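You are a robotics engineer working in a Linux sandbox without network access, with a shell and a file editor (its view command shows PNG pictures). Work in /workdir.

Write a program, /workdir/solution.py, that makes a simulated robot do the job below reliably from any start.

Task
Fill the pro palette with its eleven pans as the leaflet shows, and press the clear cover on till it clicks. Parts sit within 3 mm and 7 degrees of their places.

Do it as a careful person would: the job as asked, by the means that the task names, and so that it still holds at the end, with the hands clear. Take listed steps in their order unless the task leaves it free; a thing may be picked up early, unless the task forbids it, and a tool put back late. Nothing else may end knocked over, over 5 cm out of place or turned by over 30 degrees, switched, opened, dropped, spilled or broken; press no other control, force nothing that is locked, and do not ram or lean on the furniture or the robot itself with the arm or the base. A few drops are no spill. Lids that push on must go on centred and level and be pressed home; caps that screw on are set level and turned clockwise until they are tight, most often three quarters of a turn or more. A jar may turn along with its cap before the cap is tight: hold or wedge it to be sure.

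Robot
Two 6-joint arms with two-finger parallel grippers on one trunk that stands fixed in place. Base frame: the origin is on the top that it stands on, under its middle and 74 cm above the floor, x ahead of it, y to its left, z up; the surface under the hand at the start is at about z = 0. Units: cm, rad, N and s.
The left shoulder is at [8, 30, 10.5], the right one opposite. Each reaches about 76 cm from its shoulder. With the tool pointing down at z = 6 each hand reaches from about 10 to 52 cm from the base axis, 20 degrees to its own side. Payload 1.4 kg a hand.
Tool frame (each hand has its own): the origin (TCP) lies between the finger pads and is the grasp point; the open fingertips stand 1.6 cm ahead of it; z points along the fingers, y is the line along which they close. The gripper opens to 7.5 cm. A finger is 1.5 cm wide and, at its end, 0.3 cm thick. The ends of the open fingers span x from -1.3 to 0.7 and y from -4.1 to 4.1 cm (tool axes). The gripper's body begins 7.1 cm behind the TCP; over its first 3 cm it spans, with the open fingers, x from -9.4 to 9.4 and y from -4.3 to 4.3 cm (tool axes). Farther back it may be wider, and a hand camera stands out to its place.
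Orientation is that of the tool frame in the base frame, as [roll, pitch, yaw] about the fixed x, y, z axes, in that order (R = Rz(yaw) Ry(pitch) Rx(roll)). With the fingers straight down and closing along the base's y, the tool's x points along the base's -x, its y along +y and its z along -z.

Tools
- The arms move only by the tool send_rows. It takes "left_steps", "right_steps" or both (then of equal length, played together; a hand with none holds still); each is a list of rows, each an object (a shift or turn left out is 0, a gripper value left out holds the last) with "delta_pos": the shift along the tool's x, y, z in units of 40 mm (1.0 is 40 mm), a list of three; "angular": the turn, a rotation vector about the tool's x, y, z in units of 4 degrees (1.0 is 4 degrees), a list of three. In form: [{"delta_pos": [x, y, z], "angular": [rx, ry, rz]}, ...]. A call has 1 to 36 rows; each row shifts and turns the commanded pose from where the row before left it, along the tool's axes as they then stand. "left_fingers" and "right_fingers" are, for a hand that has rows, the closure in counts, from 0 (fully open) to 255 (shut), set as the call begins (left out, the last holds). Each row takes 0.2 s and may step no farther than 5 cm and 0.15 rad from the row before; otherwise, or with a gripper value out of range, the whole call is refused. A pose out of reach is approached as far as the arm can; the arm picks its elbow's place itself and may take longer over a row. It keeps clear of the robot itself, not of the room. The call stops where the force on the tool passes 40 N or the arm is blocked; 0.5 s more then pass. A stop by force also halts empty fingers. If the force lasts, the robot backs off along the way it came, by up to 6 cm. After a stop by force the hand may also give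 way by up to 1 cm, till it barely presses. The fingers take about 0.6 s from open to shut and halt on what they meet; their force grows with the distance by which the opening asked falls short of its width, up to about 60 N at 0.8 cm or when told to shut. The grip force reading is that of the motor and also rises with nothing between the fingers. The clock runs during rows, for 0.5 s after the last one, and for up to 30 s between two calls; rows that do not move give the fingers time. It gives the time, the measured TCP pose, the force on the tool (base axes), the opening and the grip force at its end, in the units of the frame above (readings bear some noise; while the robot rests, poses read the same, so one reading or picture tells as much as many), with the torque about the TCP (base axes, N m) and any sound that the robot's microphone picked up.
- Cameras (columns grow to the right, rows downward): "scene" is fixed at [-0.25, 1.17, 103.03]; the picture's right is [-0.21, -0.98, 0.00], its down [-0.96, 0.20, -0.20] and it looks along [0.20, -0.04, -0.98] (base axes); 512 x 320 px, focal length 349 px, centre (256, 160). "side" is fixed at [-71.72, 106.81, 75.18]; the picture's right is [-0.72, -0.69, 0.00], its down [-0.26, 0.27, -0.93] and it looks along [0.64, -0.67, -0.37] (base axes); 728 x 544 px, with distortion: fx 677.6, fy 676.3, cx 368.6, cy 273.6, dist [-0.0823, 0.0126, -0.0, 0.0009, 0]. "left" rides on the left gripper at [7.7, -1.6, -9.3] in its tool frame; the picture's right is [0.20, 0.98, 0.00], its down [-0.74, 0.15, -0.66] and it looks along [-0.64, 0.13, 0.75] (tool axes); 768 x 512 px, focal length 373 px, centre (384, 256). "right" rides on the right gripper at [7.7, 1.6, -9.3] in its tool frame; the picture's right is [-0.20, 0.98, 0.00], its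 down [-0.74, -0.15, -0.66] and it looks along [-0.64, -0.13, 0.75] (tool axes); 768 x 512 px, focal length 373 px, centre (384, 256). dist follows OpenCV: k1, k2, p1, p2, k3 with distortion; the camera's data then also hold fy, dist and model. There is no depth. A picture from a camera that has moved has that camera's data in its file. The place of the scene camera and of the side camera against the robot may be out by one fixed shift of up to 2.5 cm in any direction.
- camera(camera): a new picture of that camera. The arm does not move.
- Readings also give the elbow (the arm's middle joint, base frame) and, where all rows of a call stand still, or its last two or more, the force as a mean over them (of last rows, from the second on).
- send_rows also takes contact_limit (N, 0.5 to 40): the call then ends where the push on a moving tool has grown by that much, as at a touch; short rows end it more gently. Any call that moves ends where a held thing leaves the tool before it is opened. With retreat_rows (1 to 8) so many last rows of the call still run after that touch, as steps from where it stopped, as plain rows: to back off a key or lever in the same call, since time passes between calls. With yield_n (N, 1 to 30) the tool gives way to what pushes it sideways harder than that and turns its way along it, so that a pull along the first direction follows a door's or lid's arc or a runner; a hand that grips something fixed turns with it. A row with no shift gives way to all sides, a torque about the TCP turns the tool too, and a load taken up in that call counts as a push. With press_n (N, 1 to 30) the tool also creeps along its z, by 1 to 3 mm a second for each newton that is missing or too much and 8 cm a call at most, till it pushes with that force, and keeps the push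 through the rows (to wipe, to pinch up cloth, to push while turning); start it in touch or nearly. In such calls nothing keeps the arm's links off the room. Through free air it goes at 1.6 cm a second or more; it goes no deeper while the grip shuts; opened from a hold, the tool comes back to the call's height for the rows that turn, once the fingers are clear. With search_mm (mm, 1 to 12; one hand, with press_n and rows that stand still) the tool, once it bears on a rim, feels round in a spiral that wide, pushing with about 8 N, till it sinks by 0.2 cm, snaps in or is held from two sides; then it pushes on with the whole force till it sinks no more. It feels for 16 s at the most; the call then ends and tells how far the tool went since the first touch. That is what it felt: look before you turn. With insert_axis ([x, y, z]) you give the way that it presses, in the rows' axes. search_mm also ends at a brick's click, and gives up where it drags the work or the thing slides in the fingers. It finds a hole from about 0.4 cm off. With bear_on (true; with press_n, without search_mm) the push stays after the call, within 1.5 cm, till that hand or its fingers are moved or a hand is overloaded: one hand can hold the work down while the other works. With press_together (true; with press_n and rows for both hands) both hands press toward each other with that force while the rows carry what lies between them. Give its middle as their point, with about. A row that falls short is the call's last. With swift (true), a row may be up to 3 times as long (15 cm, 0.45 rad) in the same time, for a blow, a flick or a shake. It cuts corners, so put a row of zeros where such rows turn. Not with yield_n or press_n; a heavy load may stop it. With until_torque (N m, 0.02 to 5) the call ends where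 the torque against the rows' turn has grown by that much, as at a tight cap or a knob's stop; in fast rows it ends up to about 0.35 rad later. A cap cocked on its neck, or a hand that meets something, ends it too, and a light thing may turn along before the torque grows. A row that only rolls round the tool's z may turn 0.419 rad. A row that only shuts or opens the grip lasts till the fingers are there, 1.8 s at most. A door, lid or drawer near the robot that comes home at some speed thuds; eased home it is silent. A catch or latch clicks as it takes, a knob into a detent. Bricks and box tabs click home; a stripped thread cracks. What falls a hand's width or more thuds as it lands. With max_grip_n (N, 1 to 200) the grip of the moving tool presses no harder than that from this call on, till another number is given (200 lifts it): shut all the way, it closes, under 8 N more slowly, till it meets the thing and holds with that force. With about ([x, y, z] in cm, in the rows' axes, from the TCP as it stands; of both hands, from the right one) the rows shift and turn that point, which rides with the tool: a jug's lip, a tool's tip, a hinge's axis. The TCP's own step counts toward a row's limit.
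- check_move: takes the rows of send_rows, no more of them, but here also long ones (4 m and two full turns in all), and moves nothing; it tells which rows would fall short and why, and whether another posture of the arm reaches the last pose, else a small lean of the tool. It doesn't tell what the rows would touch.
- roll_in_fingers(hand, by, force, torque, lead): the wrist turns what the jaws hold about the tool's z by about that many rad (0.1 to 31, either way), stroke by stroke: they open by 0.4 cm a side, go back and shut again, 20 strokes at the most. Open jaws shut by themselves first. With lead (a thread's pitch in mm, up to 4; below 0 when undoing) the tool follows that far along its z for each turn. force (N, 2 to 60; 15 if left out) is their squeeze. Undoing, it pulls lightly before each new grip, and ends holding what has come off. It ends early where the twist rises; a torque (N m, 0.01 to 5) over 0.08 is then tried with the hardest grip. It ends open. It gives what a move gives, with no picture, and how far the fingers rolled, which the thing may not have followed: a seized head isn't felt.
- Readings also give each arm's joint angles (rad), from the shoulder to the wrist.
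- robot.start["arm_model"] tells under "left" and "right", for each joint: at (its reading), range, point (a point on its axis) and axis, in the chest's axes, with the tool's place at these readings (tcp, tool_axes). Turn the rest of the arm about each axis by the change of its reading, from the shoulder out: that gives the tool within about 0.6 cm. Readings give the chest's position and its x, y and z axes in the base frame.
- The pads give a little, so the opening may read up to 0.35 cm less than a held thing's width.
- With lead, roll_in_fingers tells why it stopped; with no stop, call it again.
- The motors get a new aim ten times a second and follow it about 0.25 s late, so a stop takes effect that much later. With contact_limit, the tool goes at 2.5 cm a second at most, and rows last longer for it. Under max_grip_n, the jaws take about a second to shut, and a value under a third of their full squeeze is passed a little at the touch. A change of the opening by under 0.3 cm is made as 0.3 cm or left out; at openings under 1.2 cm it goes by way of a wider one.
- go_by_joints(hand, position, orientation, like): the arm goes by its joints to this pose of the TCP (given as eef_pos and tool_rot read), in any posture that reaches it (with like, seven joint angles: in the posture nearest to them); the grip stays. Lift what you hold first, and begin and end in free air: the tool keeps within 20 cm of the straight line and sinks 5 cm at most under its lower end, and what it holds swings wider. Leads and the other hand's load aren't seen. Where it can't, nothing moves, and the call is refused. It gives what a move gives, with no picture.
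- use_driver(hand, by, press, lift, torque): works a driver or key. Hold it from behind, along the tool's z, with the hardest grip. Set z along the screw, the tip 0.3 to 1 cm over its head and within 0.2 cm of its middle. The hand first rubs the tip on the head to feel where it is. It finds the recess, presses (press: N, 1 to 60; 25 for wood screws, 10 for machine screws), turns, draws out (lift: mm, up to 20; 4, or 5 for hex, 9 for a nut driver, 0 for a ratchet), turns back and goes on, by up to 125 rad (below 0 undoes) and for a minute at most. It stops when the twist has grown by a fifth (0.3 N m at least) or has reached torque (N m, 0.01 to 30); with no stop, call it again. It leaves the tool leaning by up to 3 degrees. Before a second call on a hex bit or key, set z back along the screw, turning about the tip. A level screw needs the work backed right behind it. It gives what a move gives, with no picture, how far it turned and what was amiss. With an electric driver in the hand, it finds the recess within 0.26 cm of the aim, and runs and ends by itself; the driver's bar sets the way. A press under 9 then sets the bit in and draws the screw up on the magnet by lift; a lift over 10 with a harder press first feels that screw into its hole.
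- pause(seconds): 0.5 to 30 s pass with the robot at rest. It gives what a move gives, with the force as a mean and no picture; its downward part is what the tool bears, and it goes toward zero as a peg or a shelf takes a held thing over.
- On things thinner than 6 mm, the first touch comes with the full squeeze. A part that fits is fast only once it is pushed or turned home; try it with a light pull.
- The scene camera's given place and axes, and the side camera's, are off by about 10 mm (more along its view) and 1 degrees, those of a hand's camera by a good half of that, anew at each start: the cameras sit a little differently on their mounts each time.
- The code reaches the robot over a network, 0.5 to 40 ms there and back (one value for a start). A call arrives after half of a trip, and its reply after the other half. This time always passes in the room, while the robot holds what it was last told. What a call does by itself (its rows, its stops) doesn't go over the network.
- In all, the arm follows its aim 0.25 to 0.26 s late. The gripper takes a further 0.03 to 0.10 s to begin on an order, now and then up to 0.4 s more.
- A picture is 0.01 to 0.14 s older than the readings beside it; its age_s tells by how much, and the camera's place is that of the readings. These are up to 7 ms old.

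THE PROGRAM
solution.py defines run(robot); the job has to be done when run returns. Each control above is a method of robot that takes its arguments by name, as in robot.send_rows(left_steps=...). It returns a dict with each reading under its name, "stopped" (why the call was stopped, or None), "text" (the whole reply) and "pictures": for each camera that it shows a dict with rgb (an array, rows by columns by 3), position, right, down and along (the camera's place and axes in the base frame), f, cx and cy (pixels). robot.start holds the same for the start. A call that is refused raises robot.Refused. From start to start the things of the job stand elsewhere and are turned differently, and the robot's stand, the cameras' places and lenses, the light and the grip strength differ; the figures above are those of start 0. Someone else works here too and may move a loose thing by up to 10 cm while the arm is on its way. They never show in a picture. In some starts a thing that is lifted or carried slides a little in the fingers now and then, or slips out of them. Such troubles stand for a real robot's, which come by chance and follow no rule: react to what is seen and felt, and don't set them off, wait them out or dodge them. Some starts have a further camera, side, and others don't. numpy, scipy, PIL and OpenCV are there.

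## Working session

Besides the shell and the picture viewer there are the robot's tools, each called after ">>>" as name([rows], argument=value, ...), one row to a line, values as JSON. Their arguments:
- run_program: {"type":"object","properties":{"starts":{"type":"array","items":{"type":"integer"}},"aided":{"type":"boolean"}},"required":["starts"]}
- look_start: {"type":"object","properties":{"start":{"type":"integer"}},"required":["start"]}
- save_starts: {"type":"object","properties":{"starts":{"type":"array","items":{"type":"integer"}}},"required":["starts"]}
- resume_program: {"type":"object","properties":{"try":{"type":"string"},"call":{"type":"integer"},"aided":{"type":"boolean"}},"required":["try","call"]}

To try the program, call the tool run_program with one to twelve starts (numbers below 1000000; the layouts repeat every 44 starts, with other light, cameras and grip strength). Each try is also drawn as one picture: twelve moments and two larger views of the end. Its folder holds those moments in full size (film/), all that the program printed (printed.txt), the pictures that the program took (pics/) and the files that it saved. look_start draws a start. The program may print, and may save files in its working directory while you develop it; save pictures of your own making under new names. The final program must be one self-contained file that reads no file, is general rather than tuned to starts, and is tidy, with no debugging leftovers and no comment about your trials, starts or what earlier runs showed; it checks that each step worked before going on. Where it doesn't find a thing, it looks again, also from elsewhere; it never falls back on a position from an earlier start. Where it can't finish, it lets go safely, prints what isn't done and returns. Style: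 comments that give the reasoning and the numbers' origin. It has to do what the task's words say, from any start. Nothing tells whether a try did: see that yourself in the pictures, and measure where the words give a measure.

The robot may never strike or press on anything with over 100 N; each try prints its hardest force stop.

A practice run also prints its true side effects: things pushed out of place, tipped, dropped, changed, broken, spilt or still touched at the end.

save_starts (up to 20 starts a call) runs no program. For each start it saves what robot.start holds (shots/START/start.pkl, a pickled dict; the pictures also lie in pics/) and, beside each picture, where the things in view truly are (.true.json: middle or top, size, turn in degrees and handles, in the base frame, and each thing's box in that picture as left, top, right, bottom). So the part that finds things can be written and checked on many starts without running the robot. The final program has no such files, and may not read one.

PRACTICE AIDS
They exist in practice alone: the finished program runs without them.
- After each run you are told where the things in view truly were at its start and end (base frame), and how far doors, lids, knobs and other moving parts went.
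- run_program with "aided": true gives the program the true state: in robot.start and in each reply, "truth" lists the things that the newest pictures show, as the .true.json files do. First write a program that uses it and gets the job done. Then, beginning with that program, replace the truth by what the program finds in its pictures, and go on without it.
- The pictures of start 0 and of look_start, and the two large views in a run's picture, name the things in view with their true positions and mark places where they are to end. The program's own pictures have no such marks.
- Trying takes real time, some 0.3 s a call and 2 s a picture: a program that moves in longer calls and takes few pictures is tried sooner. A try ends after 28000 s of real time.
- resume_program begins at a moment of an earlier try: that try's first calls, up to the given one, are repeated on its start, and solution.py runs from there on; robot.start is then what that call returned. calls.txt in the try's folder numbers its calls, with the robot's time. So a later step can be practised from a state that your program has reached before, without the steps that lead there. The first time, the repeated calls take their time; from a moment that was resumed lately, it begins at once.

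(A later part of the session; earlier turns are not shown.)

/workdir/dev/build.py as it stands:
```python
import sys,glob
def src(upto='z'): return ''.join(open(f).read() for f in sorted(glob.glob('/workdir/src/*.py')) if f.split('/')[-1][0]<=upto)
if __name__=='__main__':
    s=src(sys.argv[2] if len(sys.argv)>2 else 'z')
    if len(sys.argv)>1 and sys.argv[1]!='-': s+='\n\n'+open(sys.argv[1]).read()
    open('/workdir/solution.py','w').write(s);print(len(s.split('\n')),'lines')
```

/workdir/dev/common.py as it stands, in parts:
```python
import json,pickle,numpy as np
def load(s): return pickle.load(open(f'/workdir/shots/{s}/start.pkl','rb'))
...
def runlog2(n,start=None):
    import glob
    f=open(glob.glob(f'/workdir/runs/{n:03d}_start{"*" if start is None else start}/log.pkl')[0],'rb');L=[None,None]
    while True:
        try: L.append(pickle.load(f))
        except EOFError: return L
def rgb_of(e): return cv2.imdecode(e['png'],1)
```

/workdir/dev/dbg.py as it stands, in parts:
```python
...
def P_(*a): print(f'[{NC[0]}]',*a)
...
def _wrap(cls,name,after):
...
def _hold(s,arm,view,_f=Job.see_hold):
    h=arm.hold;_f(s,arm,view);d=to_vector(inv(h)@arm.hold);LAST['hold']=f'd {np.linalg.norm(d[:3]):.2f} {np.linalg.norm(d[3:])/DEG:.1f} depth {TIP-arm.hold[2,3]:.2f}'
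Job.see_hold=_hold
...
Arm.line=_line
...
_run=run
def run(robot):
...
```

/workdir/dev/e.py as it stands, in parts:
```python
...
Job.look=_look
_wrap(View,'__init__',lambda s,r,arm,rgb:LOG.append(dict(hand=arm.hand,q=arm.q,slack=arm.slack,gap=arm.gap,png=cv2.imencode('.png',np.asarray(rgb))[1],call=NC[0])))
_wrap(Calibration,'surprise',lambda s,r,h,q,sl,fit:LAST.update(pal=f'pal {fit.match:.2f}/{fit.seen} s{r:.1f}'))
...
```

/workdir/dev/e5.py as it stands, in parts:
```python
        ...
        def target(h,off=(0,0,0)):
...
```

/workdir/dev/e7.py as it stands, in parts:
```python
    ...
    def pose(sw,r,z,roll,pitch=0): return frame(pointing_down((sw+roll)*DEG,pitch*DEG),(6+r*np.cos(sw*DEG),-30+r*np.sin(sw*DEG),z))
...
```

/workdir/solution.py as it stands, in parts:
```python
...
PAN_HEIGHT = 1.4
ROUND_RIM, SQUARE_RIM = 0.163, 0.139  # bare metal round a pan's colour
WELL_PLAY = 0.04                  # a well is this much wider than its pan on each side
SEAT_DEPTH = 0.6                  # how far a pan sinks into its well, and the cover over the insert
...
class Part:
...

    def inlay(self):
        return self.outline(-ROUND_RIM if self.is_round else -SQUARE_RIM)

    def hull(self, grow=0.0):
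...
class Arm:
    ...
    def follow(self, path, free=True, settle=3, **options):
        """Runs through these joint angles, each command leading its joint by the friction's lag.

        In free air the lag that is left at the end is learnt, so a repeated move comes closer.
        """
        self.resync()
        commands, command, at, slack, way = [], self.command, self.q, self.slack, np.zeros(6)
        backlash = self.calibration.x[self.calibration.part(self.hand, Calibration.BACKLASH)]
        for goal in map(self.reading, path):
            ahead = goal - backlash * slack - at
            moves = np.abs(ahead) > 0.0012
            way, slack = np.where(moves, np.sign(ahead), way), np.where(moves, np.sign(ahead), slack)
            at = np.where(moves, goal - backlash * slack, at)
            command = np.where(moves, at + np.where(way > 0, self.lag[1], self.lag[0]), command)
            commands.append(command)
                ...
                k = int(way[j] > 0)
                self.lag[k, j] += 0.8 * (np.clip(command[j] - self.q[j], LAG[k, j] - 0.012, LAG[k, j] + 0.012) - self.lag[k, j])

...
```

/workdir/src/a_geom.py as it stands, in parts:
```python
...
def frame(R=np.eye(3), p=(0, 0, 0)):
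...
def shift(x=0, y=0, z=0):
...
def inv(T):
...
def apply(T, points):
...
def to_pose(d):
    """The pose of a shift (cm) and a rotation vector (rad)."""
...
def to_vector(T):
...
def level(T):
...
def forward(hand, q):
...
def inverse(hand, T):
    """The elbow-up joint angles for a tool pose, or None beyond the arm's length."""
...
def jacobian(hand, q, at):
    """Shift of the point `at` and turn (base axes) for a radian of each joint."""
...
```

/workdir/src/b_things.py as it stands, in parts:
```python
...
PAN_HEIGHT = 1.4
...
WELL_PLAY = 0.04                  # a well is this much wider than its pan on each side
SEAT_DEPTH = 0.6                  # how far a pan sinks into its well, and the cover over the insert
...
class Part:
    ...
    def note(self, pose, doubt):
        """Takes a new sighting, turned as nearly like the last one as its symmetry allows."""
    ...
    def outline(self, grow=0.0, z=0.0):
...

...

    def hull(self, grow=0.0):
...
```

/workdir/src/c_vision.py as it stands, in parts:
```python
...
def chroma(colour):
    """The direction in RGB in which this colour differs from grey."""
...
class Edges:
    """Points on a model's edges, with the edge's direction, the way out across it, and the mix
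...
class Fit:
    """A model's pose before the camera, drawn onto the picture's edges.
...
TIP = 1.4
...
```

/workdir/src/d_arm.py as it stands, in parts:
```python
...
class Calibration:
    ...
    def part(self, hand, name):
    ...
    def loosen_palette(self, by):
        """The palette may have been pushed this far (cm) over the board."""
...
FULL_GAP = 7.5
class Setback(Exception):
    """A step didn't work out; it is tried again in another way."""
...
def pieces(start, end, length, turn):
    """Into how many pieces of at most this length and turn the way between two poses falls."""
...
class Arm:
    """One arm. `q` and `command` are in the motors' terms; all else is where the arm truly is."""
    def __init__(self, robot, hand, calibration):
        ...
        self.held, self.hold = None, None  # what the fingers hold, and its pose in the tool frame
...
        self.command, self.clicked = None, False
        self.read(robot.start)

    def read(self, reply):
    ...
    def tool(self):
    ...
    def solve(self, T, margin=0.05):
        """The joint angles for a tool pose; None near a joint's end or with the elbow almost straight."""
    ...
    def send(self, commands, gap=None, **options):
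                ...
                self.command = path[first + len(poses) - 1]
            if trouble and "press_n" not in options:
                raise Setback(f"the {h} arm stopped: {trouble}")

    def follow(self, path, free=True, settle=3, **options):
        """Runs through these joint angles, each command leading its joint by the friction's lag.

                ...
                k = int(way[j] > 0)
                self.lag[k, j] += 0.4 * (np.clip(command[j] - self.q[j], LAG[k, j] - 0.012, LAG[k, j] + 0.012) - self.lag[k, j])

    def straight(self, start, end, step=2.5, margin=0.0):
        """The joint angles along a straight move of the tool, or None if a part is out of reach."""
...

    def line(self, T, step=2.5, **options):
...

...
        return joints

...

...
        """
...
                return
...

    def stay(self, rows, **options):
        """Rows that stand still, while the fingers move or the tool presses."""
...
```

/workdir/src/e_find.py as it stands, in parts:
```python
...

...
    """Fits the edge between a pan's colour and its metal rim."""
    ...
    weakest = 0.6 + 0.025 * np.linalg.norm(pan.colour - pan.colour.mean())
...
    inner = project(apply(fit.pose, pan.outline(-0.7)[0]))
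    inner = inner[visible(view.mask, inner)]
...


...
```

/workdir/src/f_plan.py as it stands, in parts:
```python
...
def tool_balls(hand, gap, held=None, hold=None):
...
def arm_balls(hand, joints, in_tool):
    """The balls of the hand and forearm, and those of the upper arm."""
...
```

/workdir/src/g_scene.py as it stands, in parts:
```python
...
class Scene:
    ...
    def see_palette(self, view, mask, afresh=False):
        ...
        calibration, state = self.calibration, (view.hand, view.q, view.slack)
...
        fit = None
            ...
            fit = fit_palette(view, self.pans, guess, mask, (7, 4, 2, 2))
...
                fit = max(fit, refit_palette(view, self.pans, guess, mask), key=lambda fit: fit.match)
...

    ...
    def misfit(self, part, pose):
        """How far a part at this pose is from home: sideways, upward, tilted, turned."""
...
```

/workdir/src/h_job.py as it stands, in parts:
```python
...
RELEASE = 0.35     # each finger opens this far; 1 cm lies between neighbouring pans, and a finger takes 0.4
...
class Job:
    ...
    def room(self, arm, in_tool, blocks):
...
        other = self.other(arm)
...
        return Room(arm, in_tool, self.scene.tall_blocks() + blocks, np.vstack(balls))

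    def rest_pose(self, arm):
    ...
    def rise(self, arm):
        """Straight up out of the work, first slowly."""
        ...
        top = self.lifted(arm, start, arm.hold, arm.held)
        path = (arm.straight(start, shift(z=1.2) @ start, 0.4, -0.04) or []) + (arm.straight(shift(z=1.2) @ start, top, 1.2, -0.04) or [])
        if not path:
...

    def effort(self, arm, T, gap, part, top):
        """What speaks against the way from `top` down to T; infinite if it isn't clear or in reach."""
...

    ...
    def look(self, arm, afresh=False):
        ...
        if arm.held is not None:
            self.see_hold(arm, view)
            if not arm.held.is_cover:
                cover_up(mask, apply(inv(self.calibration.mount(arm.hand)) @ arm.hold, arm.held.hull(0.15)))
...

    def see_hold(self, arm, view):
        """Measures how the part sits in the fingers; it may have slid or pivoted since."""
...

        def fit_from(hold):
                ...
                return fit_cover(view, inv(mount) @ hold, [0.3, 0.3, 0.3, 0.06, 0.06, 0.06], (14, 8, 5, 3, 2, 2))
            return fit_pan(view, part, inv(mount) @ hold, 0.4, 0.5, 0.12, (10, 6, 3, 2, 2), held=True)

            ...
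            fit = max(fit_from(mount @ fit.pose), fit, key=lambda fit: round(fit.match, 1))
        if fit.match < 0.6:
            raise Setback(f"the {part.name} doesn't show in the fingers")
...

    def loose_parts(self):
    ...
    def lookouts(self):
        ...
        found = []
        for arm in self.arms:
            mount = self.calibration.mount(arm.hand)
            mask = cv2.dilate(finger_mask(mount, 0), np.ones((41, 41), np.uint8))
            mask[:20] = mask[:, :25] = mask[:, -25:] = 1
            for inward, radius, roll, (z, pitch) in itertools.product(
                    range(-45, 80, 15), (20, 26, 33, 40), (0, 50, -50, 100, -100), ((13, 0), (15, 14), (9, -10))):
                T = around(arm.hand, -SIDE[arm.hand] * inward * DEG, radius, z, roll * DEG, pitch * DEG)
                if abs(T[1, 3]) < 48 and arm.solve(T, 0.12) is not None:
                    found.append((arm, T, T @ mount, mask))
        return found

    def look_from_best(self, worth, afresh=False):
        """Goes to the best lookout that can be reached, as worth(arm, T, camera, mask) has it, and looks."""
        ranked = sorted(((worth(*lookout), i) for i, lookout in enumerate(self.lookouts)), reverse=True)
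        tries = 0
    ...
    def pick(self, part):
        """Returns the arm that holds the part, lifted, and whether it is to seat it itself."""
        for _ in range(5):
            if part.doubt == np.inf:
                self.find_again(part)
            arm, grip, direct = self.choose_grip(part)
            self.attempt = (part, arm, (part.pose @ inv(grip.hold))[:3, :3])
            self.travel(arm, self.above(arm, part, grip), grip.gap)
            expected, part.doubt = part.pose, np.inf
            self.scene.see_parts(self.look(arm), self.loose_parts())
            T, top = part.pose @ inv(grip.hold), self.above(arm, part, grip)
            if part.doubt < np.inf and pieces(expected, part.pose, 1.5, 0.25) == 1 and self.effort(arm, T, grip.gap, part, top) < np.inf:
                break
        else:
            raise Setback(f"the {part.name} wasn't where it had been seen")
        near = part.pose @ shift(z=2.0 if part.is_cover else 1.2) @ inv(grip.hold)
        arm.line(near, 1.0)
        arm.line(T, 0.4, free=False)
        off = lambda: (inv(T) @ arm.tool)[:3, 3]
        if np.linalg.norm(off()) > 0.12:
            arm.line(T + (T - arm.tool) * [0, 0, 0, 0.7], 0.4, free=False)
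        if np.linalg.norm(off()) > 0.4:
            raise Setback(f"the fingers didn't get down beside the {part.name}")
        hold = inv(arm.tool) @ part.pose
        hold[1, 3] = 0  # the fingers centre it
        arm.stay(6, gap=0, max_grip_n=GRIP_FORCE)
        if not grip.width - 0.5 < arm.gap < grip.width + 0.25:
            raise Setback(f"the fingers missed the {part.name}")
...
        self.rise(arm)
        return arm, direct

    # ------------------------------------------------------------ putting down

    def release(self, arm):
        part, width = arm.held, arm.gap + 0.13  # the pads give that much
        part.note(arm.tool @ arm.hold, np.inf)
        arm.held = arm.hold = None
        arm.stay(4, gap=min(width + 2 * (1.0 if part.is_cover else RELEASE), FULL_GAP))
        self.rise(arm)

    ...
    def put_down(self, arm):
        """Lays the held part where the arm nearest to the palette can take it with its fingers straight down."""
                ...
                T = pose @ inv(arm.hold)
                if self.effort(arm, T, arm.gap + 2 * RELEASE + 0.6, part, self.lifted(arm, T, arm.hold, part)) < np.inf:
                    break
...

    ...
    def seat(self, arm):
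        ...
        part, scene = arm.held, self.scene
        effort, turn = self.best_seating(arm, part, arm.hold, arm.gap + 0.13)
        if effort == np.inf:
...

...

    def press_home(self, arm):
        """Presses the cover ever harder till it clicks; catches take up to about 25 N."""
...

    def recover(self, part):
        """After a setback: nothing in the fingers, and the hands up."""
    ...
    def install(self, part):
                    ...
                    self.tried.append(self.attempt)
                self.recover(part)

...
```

```bash
cd /workdir; ls -ld --time-style=full-iso runs/015*/solution.py runs/015*/lag.pkl; cat > dev/t15.py <<'EOF'
import pickle,numpy as np,glob
np.set_printoptions(precision=1,suppress=True,linewidth=170)
D=pickle.load(open(sorted(glob.glob('/workdir/runs/015*/lag.pkl'))[0],'rb'))
for c0,q0,c1,q1,n in D[1:26]: print('dq',(q1-q0)*1000,'lag',(c1-q1)*1000)
EOF
python dev/t15.py
```

```text
-rw-r--r-- 1 agent agent 23897 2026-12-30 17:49:40.487506258 +0000 runs/015_start0/lag.pkl
-rw-r--r-- 1 agent agent 31069 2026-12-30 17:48:23.600550341 +0000 runs/015_start0/solution.py
-rw-r--r-- 1 agent agent 23897 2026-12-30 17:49:37.291591848 +0000 runs/015_start7/lag.pkl
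-rw-r--r-- 1 agent agent 31069 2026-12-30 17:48:23.460286269 +0000 runs/015_start7/solution.py
dq [ 11.7   0.2  17.  -16.7   3.2  15.7] lag [ 5.4 22.2  1.1 -4.7  8.8  6.6]
dq [ -6.5  22.6   3.9 -17.1  -4.6 -11.5] lag [ -4.1   9.4  15.9 -13.1 -10.  -11.6]
dq [  4.5  -3.4  31.1 -28.3   3.3   2.4] lag [  3.6 -20.5  12.4 -11.   10.2   7.6]
dq [ -4.8  -7.5  14.9 -16.5   0.3   0.4] lag [ -1.4 -15.1   7.   -6.    9.9   7.2]
dq [ 7.1  4.3 -1.4 -0.4  2.7  1.9] lag [ 0.2 13.   8.4 -9.4  7.2  5.4]
dq [-4.6  1.7  0.5 -3.  -5.1 -4.6] lag [ -1.3  13.4  14.9 -14.3  -9.3  -9.7]
dq [  2.3   1.   11.6 -13.2   3.3   2.3] lag [ -3.6  14.   13.7 -11.3   8.5   7.8]
dq [ 0.9 -0.4  7.4 -6.3 -1.3 -1.1] lag [ -3.9  16.1  11.2  -9.6 -10.3   8.9]
dq [ -7.6  -8.2 -77.8  90.7  -2.7  -7.6] lag [ -3.9 -17.5 -16.1   7.9  -7.6  -7.1]
dq [ -0.1   9.3  24.2 -32.    3.    1.9] lag [-3.8  7.6 13.9 -8.8  7.4  9. ]
dq [  0.2  -3.1  21.  -17.9  -0.    3.4] lag [ -4.  -18.8  11.7  -9.8   7.4   6.6]
dq [ -0.2  -4.9  11.7 -15.9   0.3  -2.3] lag [ -3.9 -13.9   8.5  -6.5   7.1  -7.6]
dq [-0.2 -0.3  5.7 -5.  -4.3 -0. ] lag [-3.7 16.   6.6 -6.9 -7.1 -7.6]
dq [ 1.8  3.1  0.8 -5.3  4.2  0.6] lag [-5.5 19.4  8.7 -7.4  6.4 -8.2]
dq [-2.1 12.4  0.7 -2.4 -3.5  0.1] lag [ -3.8  12.   14.2 -11.3  -5.5  -8.3]
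dq [ 1.1 -7.1 10.1 -9.6  3.1 -2.1] lag [ -4.9 -16.8  13.5 -10.8   5.8  -6.3]
dq [  1.   -4.3 -85.3  91.7   0.7   3. ] lag [ -5.9 -19.4  -8.1   2.1   5.1   5.9]
dq [ -1.4  -3.2  35.6 -35.9  -2.7  -1.4] lag [ -4.5 -16.2  10.6  -9.   -4.4   7.3]
dq [ -0.4   6.1  13.1 -19.2  -0.   -0.4] lag [-4.1 14.2 12.3 -8.2 -4.4  7.8]
dq [  0.2   0.7  12.6 -12.4  -0.1   0.2] lag [-4.3 16.2 10.5 -6.8 -4.3  8.9]
dq [-2.   6.5  2.9 -5.3  0.4  0.2] lag [-2.3 12.7 13.  -8.1  6.9  9.8]
dq [ 3.2 -2.1  7.5 -3.4 -0.3  1.1] lag [  0.6 -18.9  12.2 -11.5   7.1   9.8]
dq [ 2.3  0.2  2.2 -9.2  2.   1.3] lag [ -1.7 -19.   14.5 -11.1   5.2   8.5]
dq [-3.5  6.5  4.7 -6.2 -0.5  1.7] lag [ -3.    8.9  16.5 -11.1   5.7   6.9]
dq [ 587.4   21.8 -127.4  104.    -2.8  585.4] lag [  4.1  13.  -18.5   8.5   8.5  11.6]
```

```bash
cd /workdir && df -h . | tail -1; ls runs/014_start0/pics | head -5; du -sh runs; python - <<'EOF'
s=open('src/b_things.py').read()
s=s.replace("ROUND_RIM, SQUARE_RIM = 0.163, 0.139  # bare metal round a pan's colour\n","PAN_RIM = 0.14                    # bare metal round the colour\nLIT_RIM = 0.155                   # a round pan's rim shows wider where the fingers don't shade it\n")
s=s.replace('''    def inlay(self):
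        return self.outline(-ROUND_RIM if self.is_round else -SQUARE_RIM)
''','''    def inlay(self, held=False):
        return self.outline(-LIT_RIM if self.is_round and not held else -PAN_RIM)
''')
open('src/b_things.py','w').write(s)
s=open('src/e_find.py').read()
s=s.replace('''def inlay_edges(pan):
    return Edges(*pan.inlay(), -chroma(pan.colour), ceiling=0)


def fit_pan(view, pan, guess, shift_by, lift_by, tilt_by, reaches):''','''def fit_pan(view, pan, guess, shift_by, lift_by, tilt_by, reaches, held=False):''')
s=s.replace("    fit = Fit(view.linear, view.mask, inlay_edges(pan), guess, spread, reaches, weakest)\n","    edges = Edges(*pan.inlay(held), -chroma(pan.colour), ceiling=0)\n    fit = Fit(view.linear, view.mask, edges, guess, spread, reaches, weakest)\n")
open('src/e_find.py','w').write(s)

s=open('src/d_arm.py').read()
s=s.replace("self.lag[k, j] += 0.8 *","self.lag[k, j] += 0.4 *")
s=s.replace('''        self.command, self.clicked = None, False
''','''        self.stretch = 1.0                 # corrects the held part's distance from the camera
        self.command, self.clicked = None, False
''')
s=s.replace('''    def stay(self''','''    def dipped(self, joints, point, z):
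        """The joint angles at which the shoulder alone has brought a point of the tool frame to height z."""
        joints = joints.copy()
        for _ in range(2):
            at = apply(forward(self.hand, joints), point)
            joints[1] += (z - at[2]) / jacobian(self.hand, joints, at)[2, 1]
        return joints

    def trim(self, point, target):
        """Corrects the wrist till a dip of the shoulder would take `point` to within 0.4 mm of `target`.

        Joints stick and slip, so each move ends some 0.5 mm off by chance: the fewer move, the better.
        """
        for _ in range(7):
            joints = self.dipped(self.joints, point, target[2])
            miss = (target - apply(forward(self.hand, joints), point))[:2]
            if np.linalg.norm(miss) < 0.04:
                return
            turn = np.linalg.solve(jacobian(self.hand, joints, target)[:2, 3:5], miss)
            self.follow([self.joints + np.r_[0, 0, 0, np.clip(turn, -0.02, 0.02), 0]], settle=2)

    def stay(self''')
open('src/d_arm.py','w').write(s)

s=open('src/g_scene.py').read()
s=s.replace("good = lambda fit: fit is not None and fit.match > 0.65 and fit.seen > 120","good = lambda fit: fit is not None and fit.match > 0.7 and fit.seen > 80")
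s=s.replace("if fit.seen > 200 and fit.match < 0.75:","if fit.seen > 200 and fit.match < 0.8:")
open('src/g_scene.py','w').write(s)

s=open('src/h_job.py').read()
s=s.replace('''        other = self.other(arm)
        joints = other.solve(self.rest_pose(other)) if other not in self.parked and arm not in self.parked else None
        balls = arm_balls(other.hand, other.joints if joints is None else joints, tool_balls(other.hand, FULL_GAP))
''','''        """For planning ahead: the other arm will be at rest by then."""
        other = self.other(arm)
        balls = arm_balls(other.hand, inverse(other.hand, self.rest_pose(other)), tool_balls(other.hand, FULL_GAP))
''')
s=s.replace("0.3, 0.3, 0.12, (10, 6, 3, 2, 2))","0.4, 0.5, 0.12, (10, 6, 3, 2, 2), held=True)")
s=s.replace("        arm.hold = mount @ fit.pose\n","        arm.hold = mount @ frame(fit.pose[:3, :3], fit.pose[:3, 3] * arm.stretch)\n")
s=s.replace("        arm.held, arm.hold = part, hold\n","        arm.held, arm.hold, arm.stretch = part, hold, 1.0\n")
a=s.index("        for _ in range(4):\n            arm.line(aim(SEAT_DEPTH + 1.0)");b=s.index("    def press_home")
s=s[:a]+'''        for _ in range(5):
            self.enter(arm, aim)
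            if misfit()[1] > 0.15 or part.is_cover:
                self.look(arm)
            aside, above = misfit()[:2]
            if above < 0.38 and aside < 0.25:
                if not part.is_cover or self.press_home(arm):
                    self.release(arm)
                    return True
            elif abs(above - SEAT_DEPTH) < 0.35 and not part.is_cover:
                # It stands on the rim, so its height is known: that corrects its distance from the camera, 10 cm up.
                arm.stretch *= 1 + 0.6 * (above - SEAT_DEPTH + 0.04) / 10
            arm.line(aim(SEAT_DEPTH + 0.9), 0.4)
        raise Setback(f"the {part.name} didn't go into its seat")

    def enter(self, arm, aim):
        """Hovers 3 mm over the seat's rim, lines up, and dips in. The rim's chamfer catches about 1 mm."""
        foot = lambda: apply(arm.hold, [0, 0, -arm.held.height])
        entry = lambda: apply(aim(SEAT_DEPTH - 0.05), foot())

        def hover(height):
            joints = inverse(arm.hand, aim(SEAT_DEPTH - 0.05))
            return forward(arm.hand, arm.dipped(joints, foot(), entry()[2] + 0.05 + height))

        arm.follow(arm.straight(arm.tool, aim(SEAT_DEPTH + 0.9), 0.9) + arm.straight(aim(SEAT_DEPTH + 0.9), hover(0.35), 0.25))
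        self.look(arm)
        for _ in range(3):
            off = inv(hover(0.3) @ arm.hold) @ arm.tool @ arm.hold
            if abs(off[2, 3]) < 0.17 and np.hypot(*off[:2, 3]) < 0.2 and np.linalg.norm(to_vector(off)[3:]) < 0.02 / np.hypot(*arm.held.half) + 0.005:
                break
            arm.line(hover(0.3), 0.25, settle=2)
        arm.trim(foot(), entry())
        dip = [arm.dipped(arm.joints, foot(), entry()[2] + z) for z in (0.15, 0, -0.15, -0.25, -0.25)]
        arm.clicked = False
        arm.follow(dip + arm.straight(forward(arm.hand, dip[-1]), aim(-0.15), 0.2), free=False)
        self.calibration.loosen_palette(0.03)

'''+s[b:]
open('src/h_job.py','w').write(s)

s=open('dev/dbg.py').read()
s=s.replace("png=cv2.imencode('.png',np.asarray(rgb))[1],","")
s=s.replace("_run=run","""def _trim(s,point,target,_f=Arm.trim):
    n=NC[0];_f(s,point,target);j=s.dipped(s.joints,point,target[2]);P_(f'      trim {NC[0]-n} miss mm',((apply(forward(s.hand,j),point)-target)[:2]*10).round(1),f'height {apply(s.tool,point)[2]-target[2]-.05:.2f}')
Arm.trim=_trim
def _enter(s,r,arm,aim):
    a,z,t,y=s.scene.misfit(arm.held,arm.tool@arm.hold);t_=TRUTH.get(arm.held.name,{}).get('centre');P_(f'      entered {arm.held.name} aside {a:.2f} up {z:.2f} stretch {arm.stretch:.3f}')
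_wrap(Job,'enter',_enter)
_run=run""")
open('dev/dbg.py','w').write(s)
EOF
rm runs/014_start0/log.pkl.bak 2>/dev/null; head -8 runs/014_start0/calls.txt; python - <<'EOF'
import sys;sys.path.insert(0,'/workdir/dev')
from common import *
L=runlog2(14);print([e['call'] for e in L[2:6]])
EOF
```

```text
/dev/vda        252G  2.3G   79G   3% /
000_left.json
000_left.png
000_right.json
000_right.png
000_scene.json
529M	runs
1 1.5 s go_by_joints
2 4.1 s send_rows
3 4.8 s go_by_joints
4 9.6 s send_rows
5 9.6 s camera
6 16.0 s send_rows
7 22.8 s send_rows
8 22.8 s camera
[5, 8, 10, 12]
```

```bash
cd /workdir && python - <<'EOF'
s=open('src/d_arm.py').read()
a=s.index("    def straight(self");b=s.index("    def dipped")
s=s[:a]+'''    def straight(self, start, end, step):
        """The joint angles along a straight move of the tool."""
        count, d = pieces(start, end, step, 0.08), to_vector(inv(start) @ end)
        path = [self.solve(start @ to_pose(d * k / count), -0.02) for k in range(1, count + 1)]
        if any(joints is None for joints in path):
            raise Setback(f"a straight move is out of the {self.hand} arm's reach")
        return path

    def line(self, T, step, **options):
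        self.follow(self.straight(self.tool, T, step), **options)

'''+s[b:]
s=s.replace('''            if trouble and "press_n" not in options:''','''            if self.held is not None and self.gap < self.width - 0.6:
                raise Setback(f"the {self.let_go().name} slipped out")
            if trouble and "press_n" not in options:''')
s=s.replace('''    def stay(self''','''    def take(self, part, hold):
        self.held, self.hold, self.stretch = part, hold, 1.0
        self.width = self.gap + 0.13  # the pads give that much

    def let_go(self):
        """Forgets the held part, which now has to be looked for under the hand."""
        part, self.held = self.held, None
        part.note(self.tool @ self.hold, np.inf)
        return part

    def stay(self''')
s=s.replace('''        self.stretch = 1.0                 # corrects the held part's distance from the camera
''','''        self.width, self.stretch = 0.0, 1.0  # its width, and a factor that corrects its distance from the camera
''')
open('src/d_arm.py','w').write(s)

s=open('src/h_job.py').read()
s=s.replace("        arm.held, arm.hold, arm.stretch = part, hold, 1.0\n","        arm.take(part, hold)\n")
a=s.index("        path = (arm.straight(start, shift(z=1.2)");b=s.index("    def effort")
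s=s[:a]+'''        try:
            path = arm.straight(start, shift(z=1.2) @ start, 0.4) + arm.straight(shift(z=1.2) @ start, top, 1.2)
        except Setback:  # at the end of its reach the shoulder can still lift the whole arm
            path = [arm.dipped(arm.joints, np.zeros(3), z) for z in np.linspace(start[2, 3], top[2, 3], 7)[1:]]
        arm.follow(path)

'''+s[b:]
s=s.replace('''        part, width = arm.held, arm.gap + 0.13  # the pads give that much
        part.note(arm.tool @ arm.hold, np.inf)
        arm.held = arm.hold = None
        arm.stay(4, gap=min(width + 2 * (1.0 if part.is_cover else RELEASE), FULL_GAP))
''','''        part = arm.let_go()
        arm.stay(3, gap=arm.width + 2 * (1.0 if part.is_cover else RELEASE))
''')
s=s.replace("arm.hold, arm.gap + 0.13)","arm.hold, arm.width)")
s=s.replace("arm.gap + 2 * RELEASE","arm.width + 2 * RELEASE")
s=s.replace('''            self.see_hold(arm, view)
''','''            view.shows_hold = self.see_hold(arm, view)
''')
s=s.replace('''        if fit.match < 0.6:
            raise Setback(f"the {part.name} doesn't show in the fingers")
        arm.hold = mount @ frame(fit.pose[:3, :3], fit.pose[:3, 3] * arm.stretch)
''','''        if fit.match > 0.6:
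            arm.hold = mount @ frame(fit.pose[:3, :3], fit.pose[:3, 3] * arm.stretch)
        return fit.match > 0.6
''')
s=s.replace('''        self.look(arm)
        if self.effort(arm, aim(0.25)''','''        if not self.look(arm).shows_hold or self.effort(arm, aim(0.3)''')
s=s.replace('''        for arm in self.arms:
            try:
                if arm.held is not None and arm.gap > 1:
                    self.rise(arm)
                    self.put_down(arm)
            except Setback as why:
                print("Setback:", why)
            if arm.held is not None:
                part.note(level(arm.tool @ arm.hold), np.inf)
                arm.held = arm.hold = None
            if arm.tool[2, 3] < TRAVEL_HEIGHT + TIP - 0.5:
                arm.stay(4, gap=min(arm.gap + 1, FULL_GAP))
                self.rise(arm)
''','''        for arm, _ in itertools.product(self.arms, range(3)):
            try:
                if arm.held is not None:
                    self.rise(arm)
                    self.put_down(arm)
                elif arm.tool[2, 3] < TRAVEL_HEIGHT + TIP - 0.8:
                    arm.stay(3, gap=arm.gap + 0.8)
                    self.rise(arm)
            except Setback as why:
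                print("Setback:", why)
''')
s=s.replace("def recover(self, part):","def recover(self):").replace("self.recover(part)","self.recover()")
open('src/h_job.py','w').write(s)
s=open('dev/dbg.py').read()
s=s.replace("h=arm.hold;_f(s,arm,view);d=","h=arm.hold;r=_f(s,arm,view);d=").replace("depth {TIP-arm.hold[2,3]:.2f}'","depth {TIP-arm.hold[2,3]:.2f}'+('' if r else ' NOT SEEN');return r")
open('dev/dbg.py','w').write(s)
s=open('dev/common.py').read()
s=s.replace("        try: L.append(pickle.load(f))","        try: L.append(pickle.load(f));L[-1]['dir']=os.path.dirname(f.name)").replace("import json,pickle","import os,json,pickle")
s=s.replace("def rgb_of(e): return cv2.imdecode(e['png'],1)","def rgb_of(e): return cv2.imdecode(e['png'],1) if 'png' in e else cv2.imread(f\"{e['dir']}/pics/{e['call']:03d}_{e['hand']}.png\")[:,:,::-1].copy()")
open('dev/common.py','w').write(s)
EOF
ls runs/014_start0/pics | sed -n 9,14p; cd dev && python build.py dbg.py && python t10.py 0 1
```

```text
006_left.json
006_left.png
011_right.json
011_right.png
014_right.json
014_right.png
1789 lines
0 [ 26.6 -20.5] r0 r0 r0 r0 r0 r0 r0 l29R l8 r0 r0 r0 3.2
12 1
```

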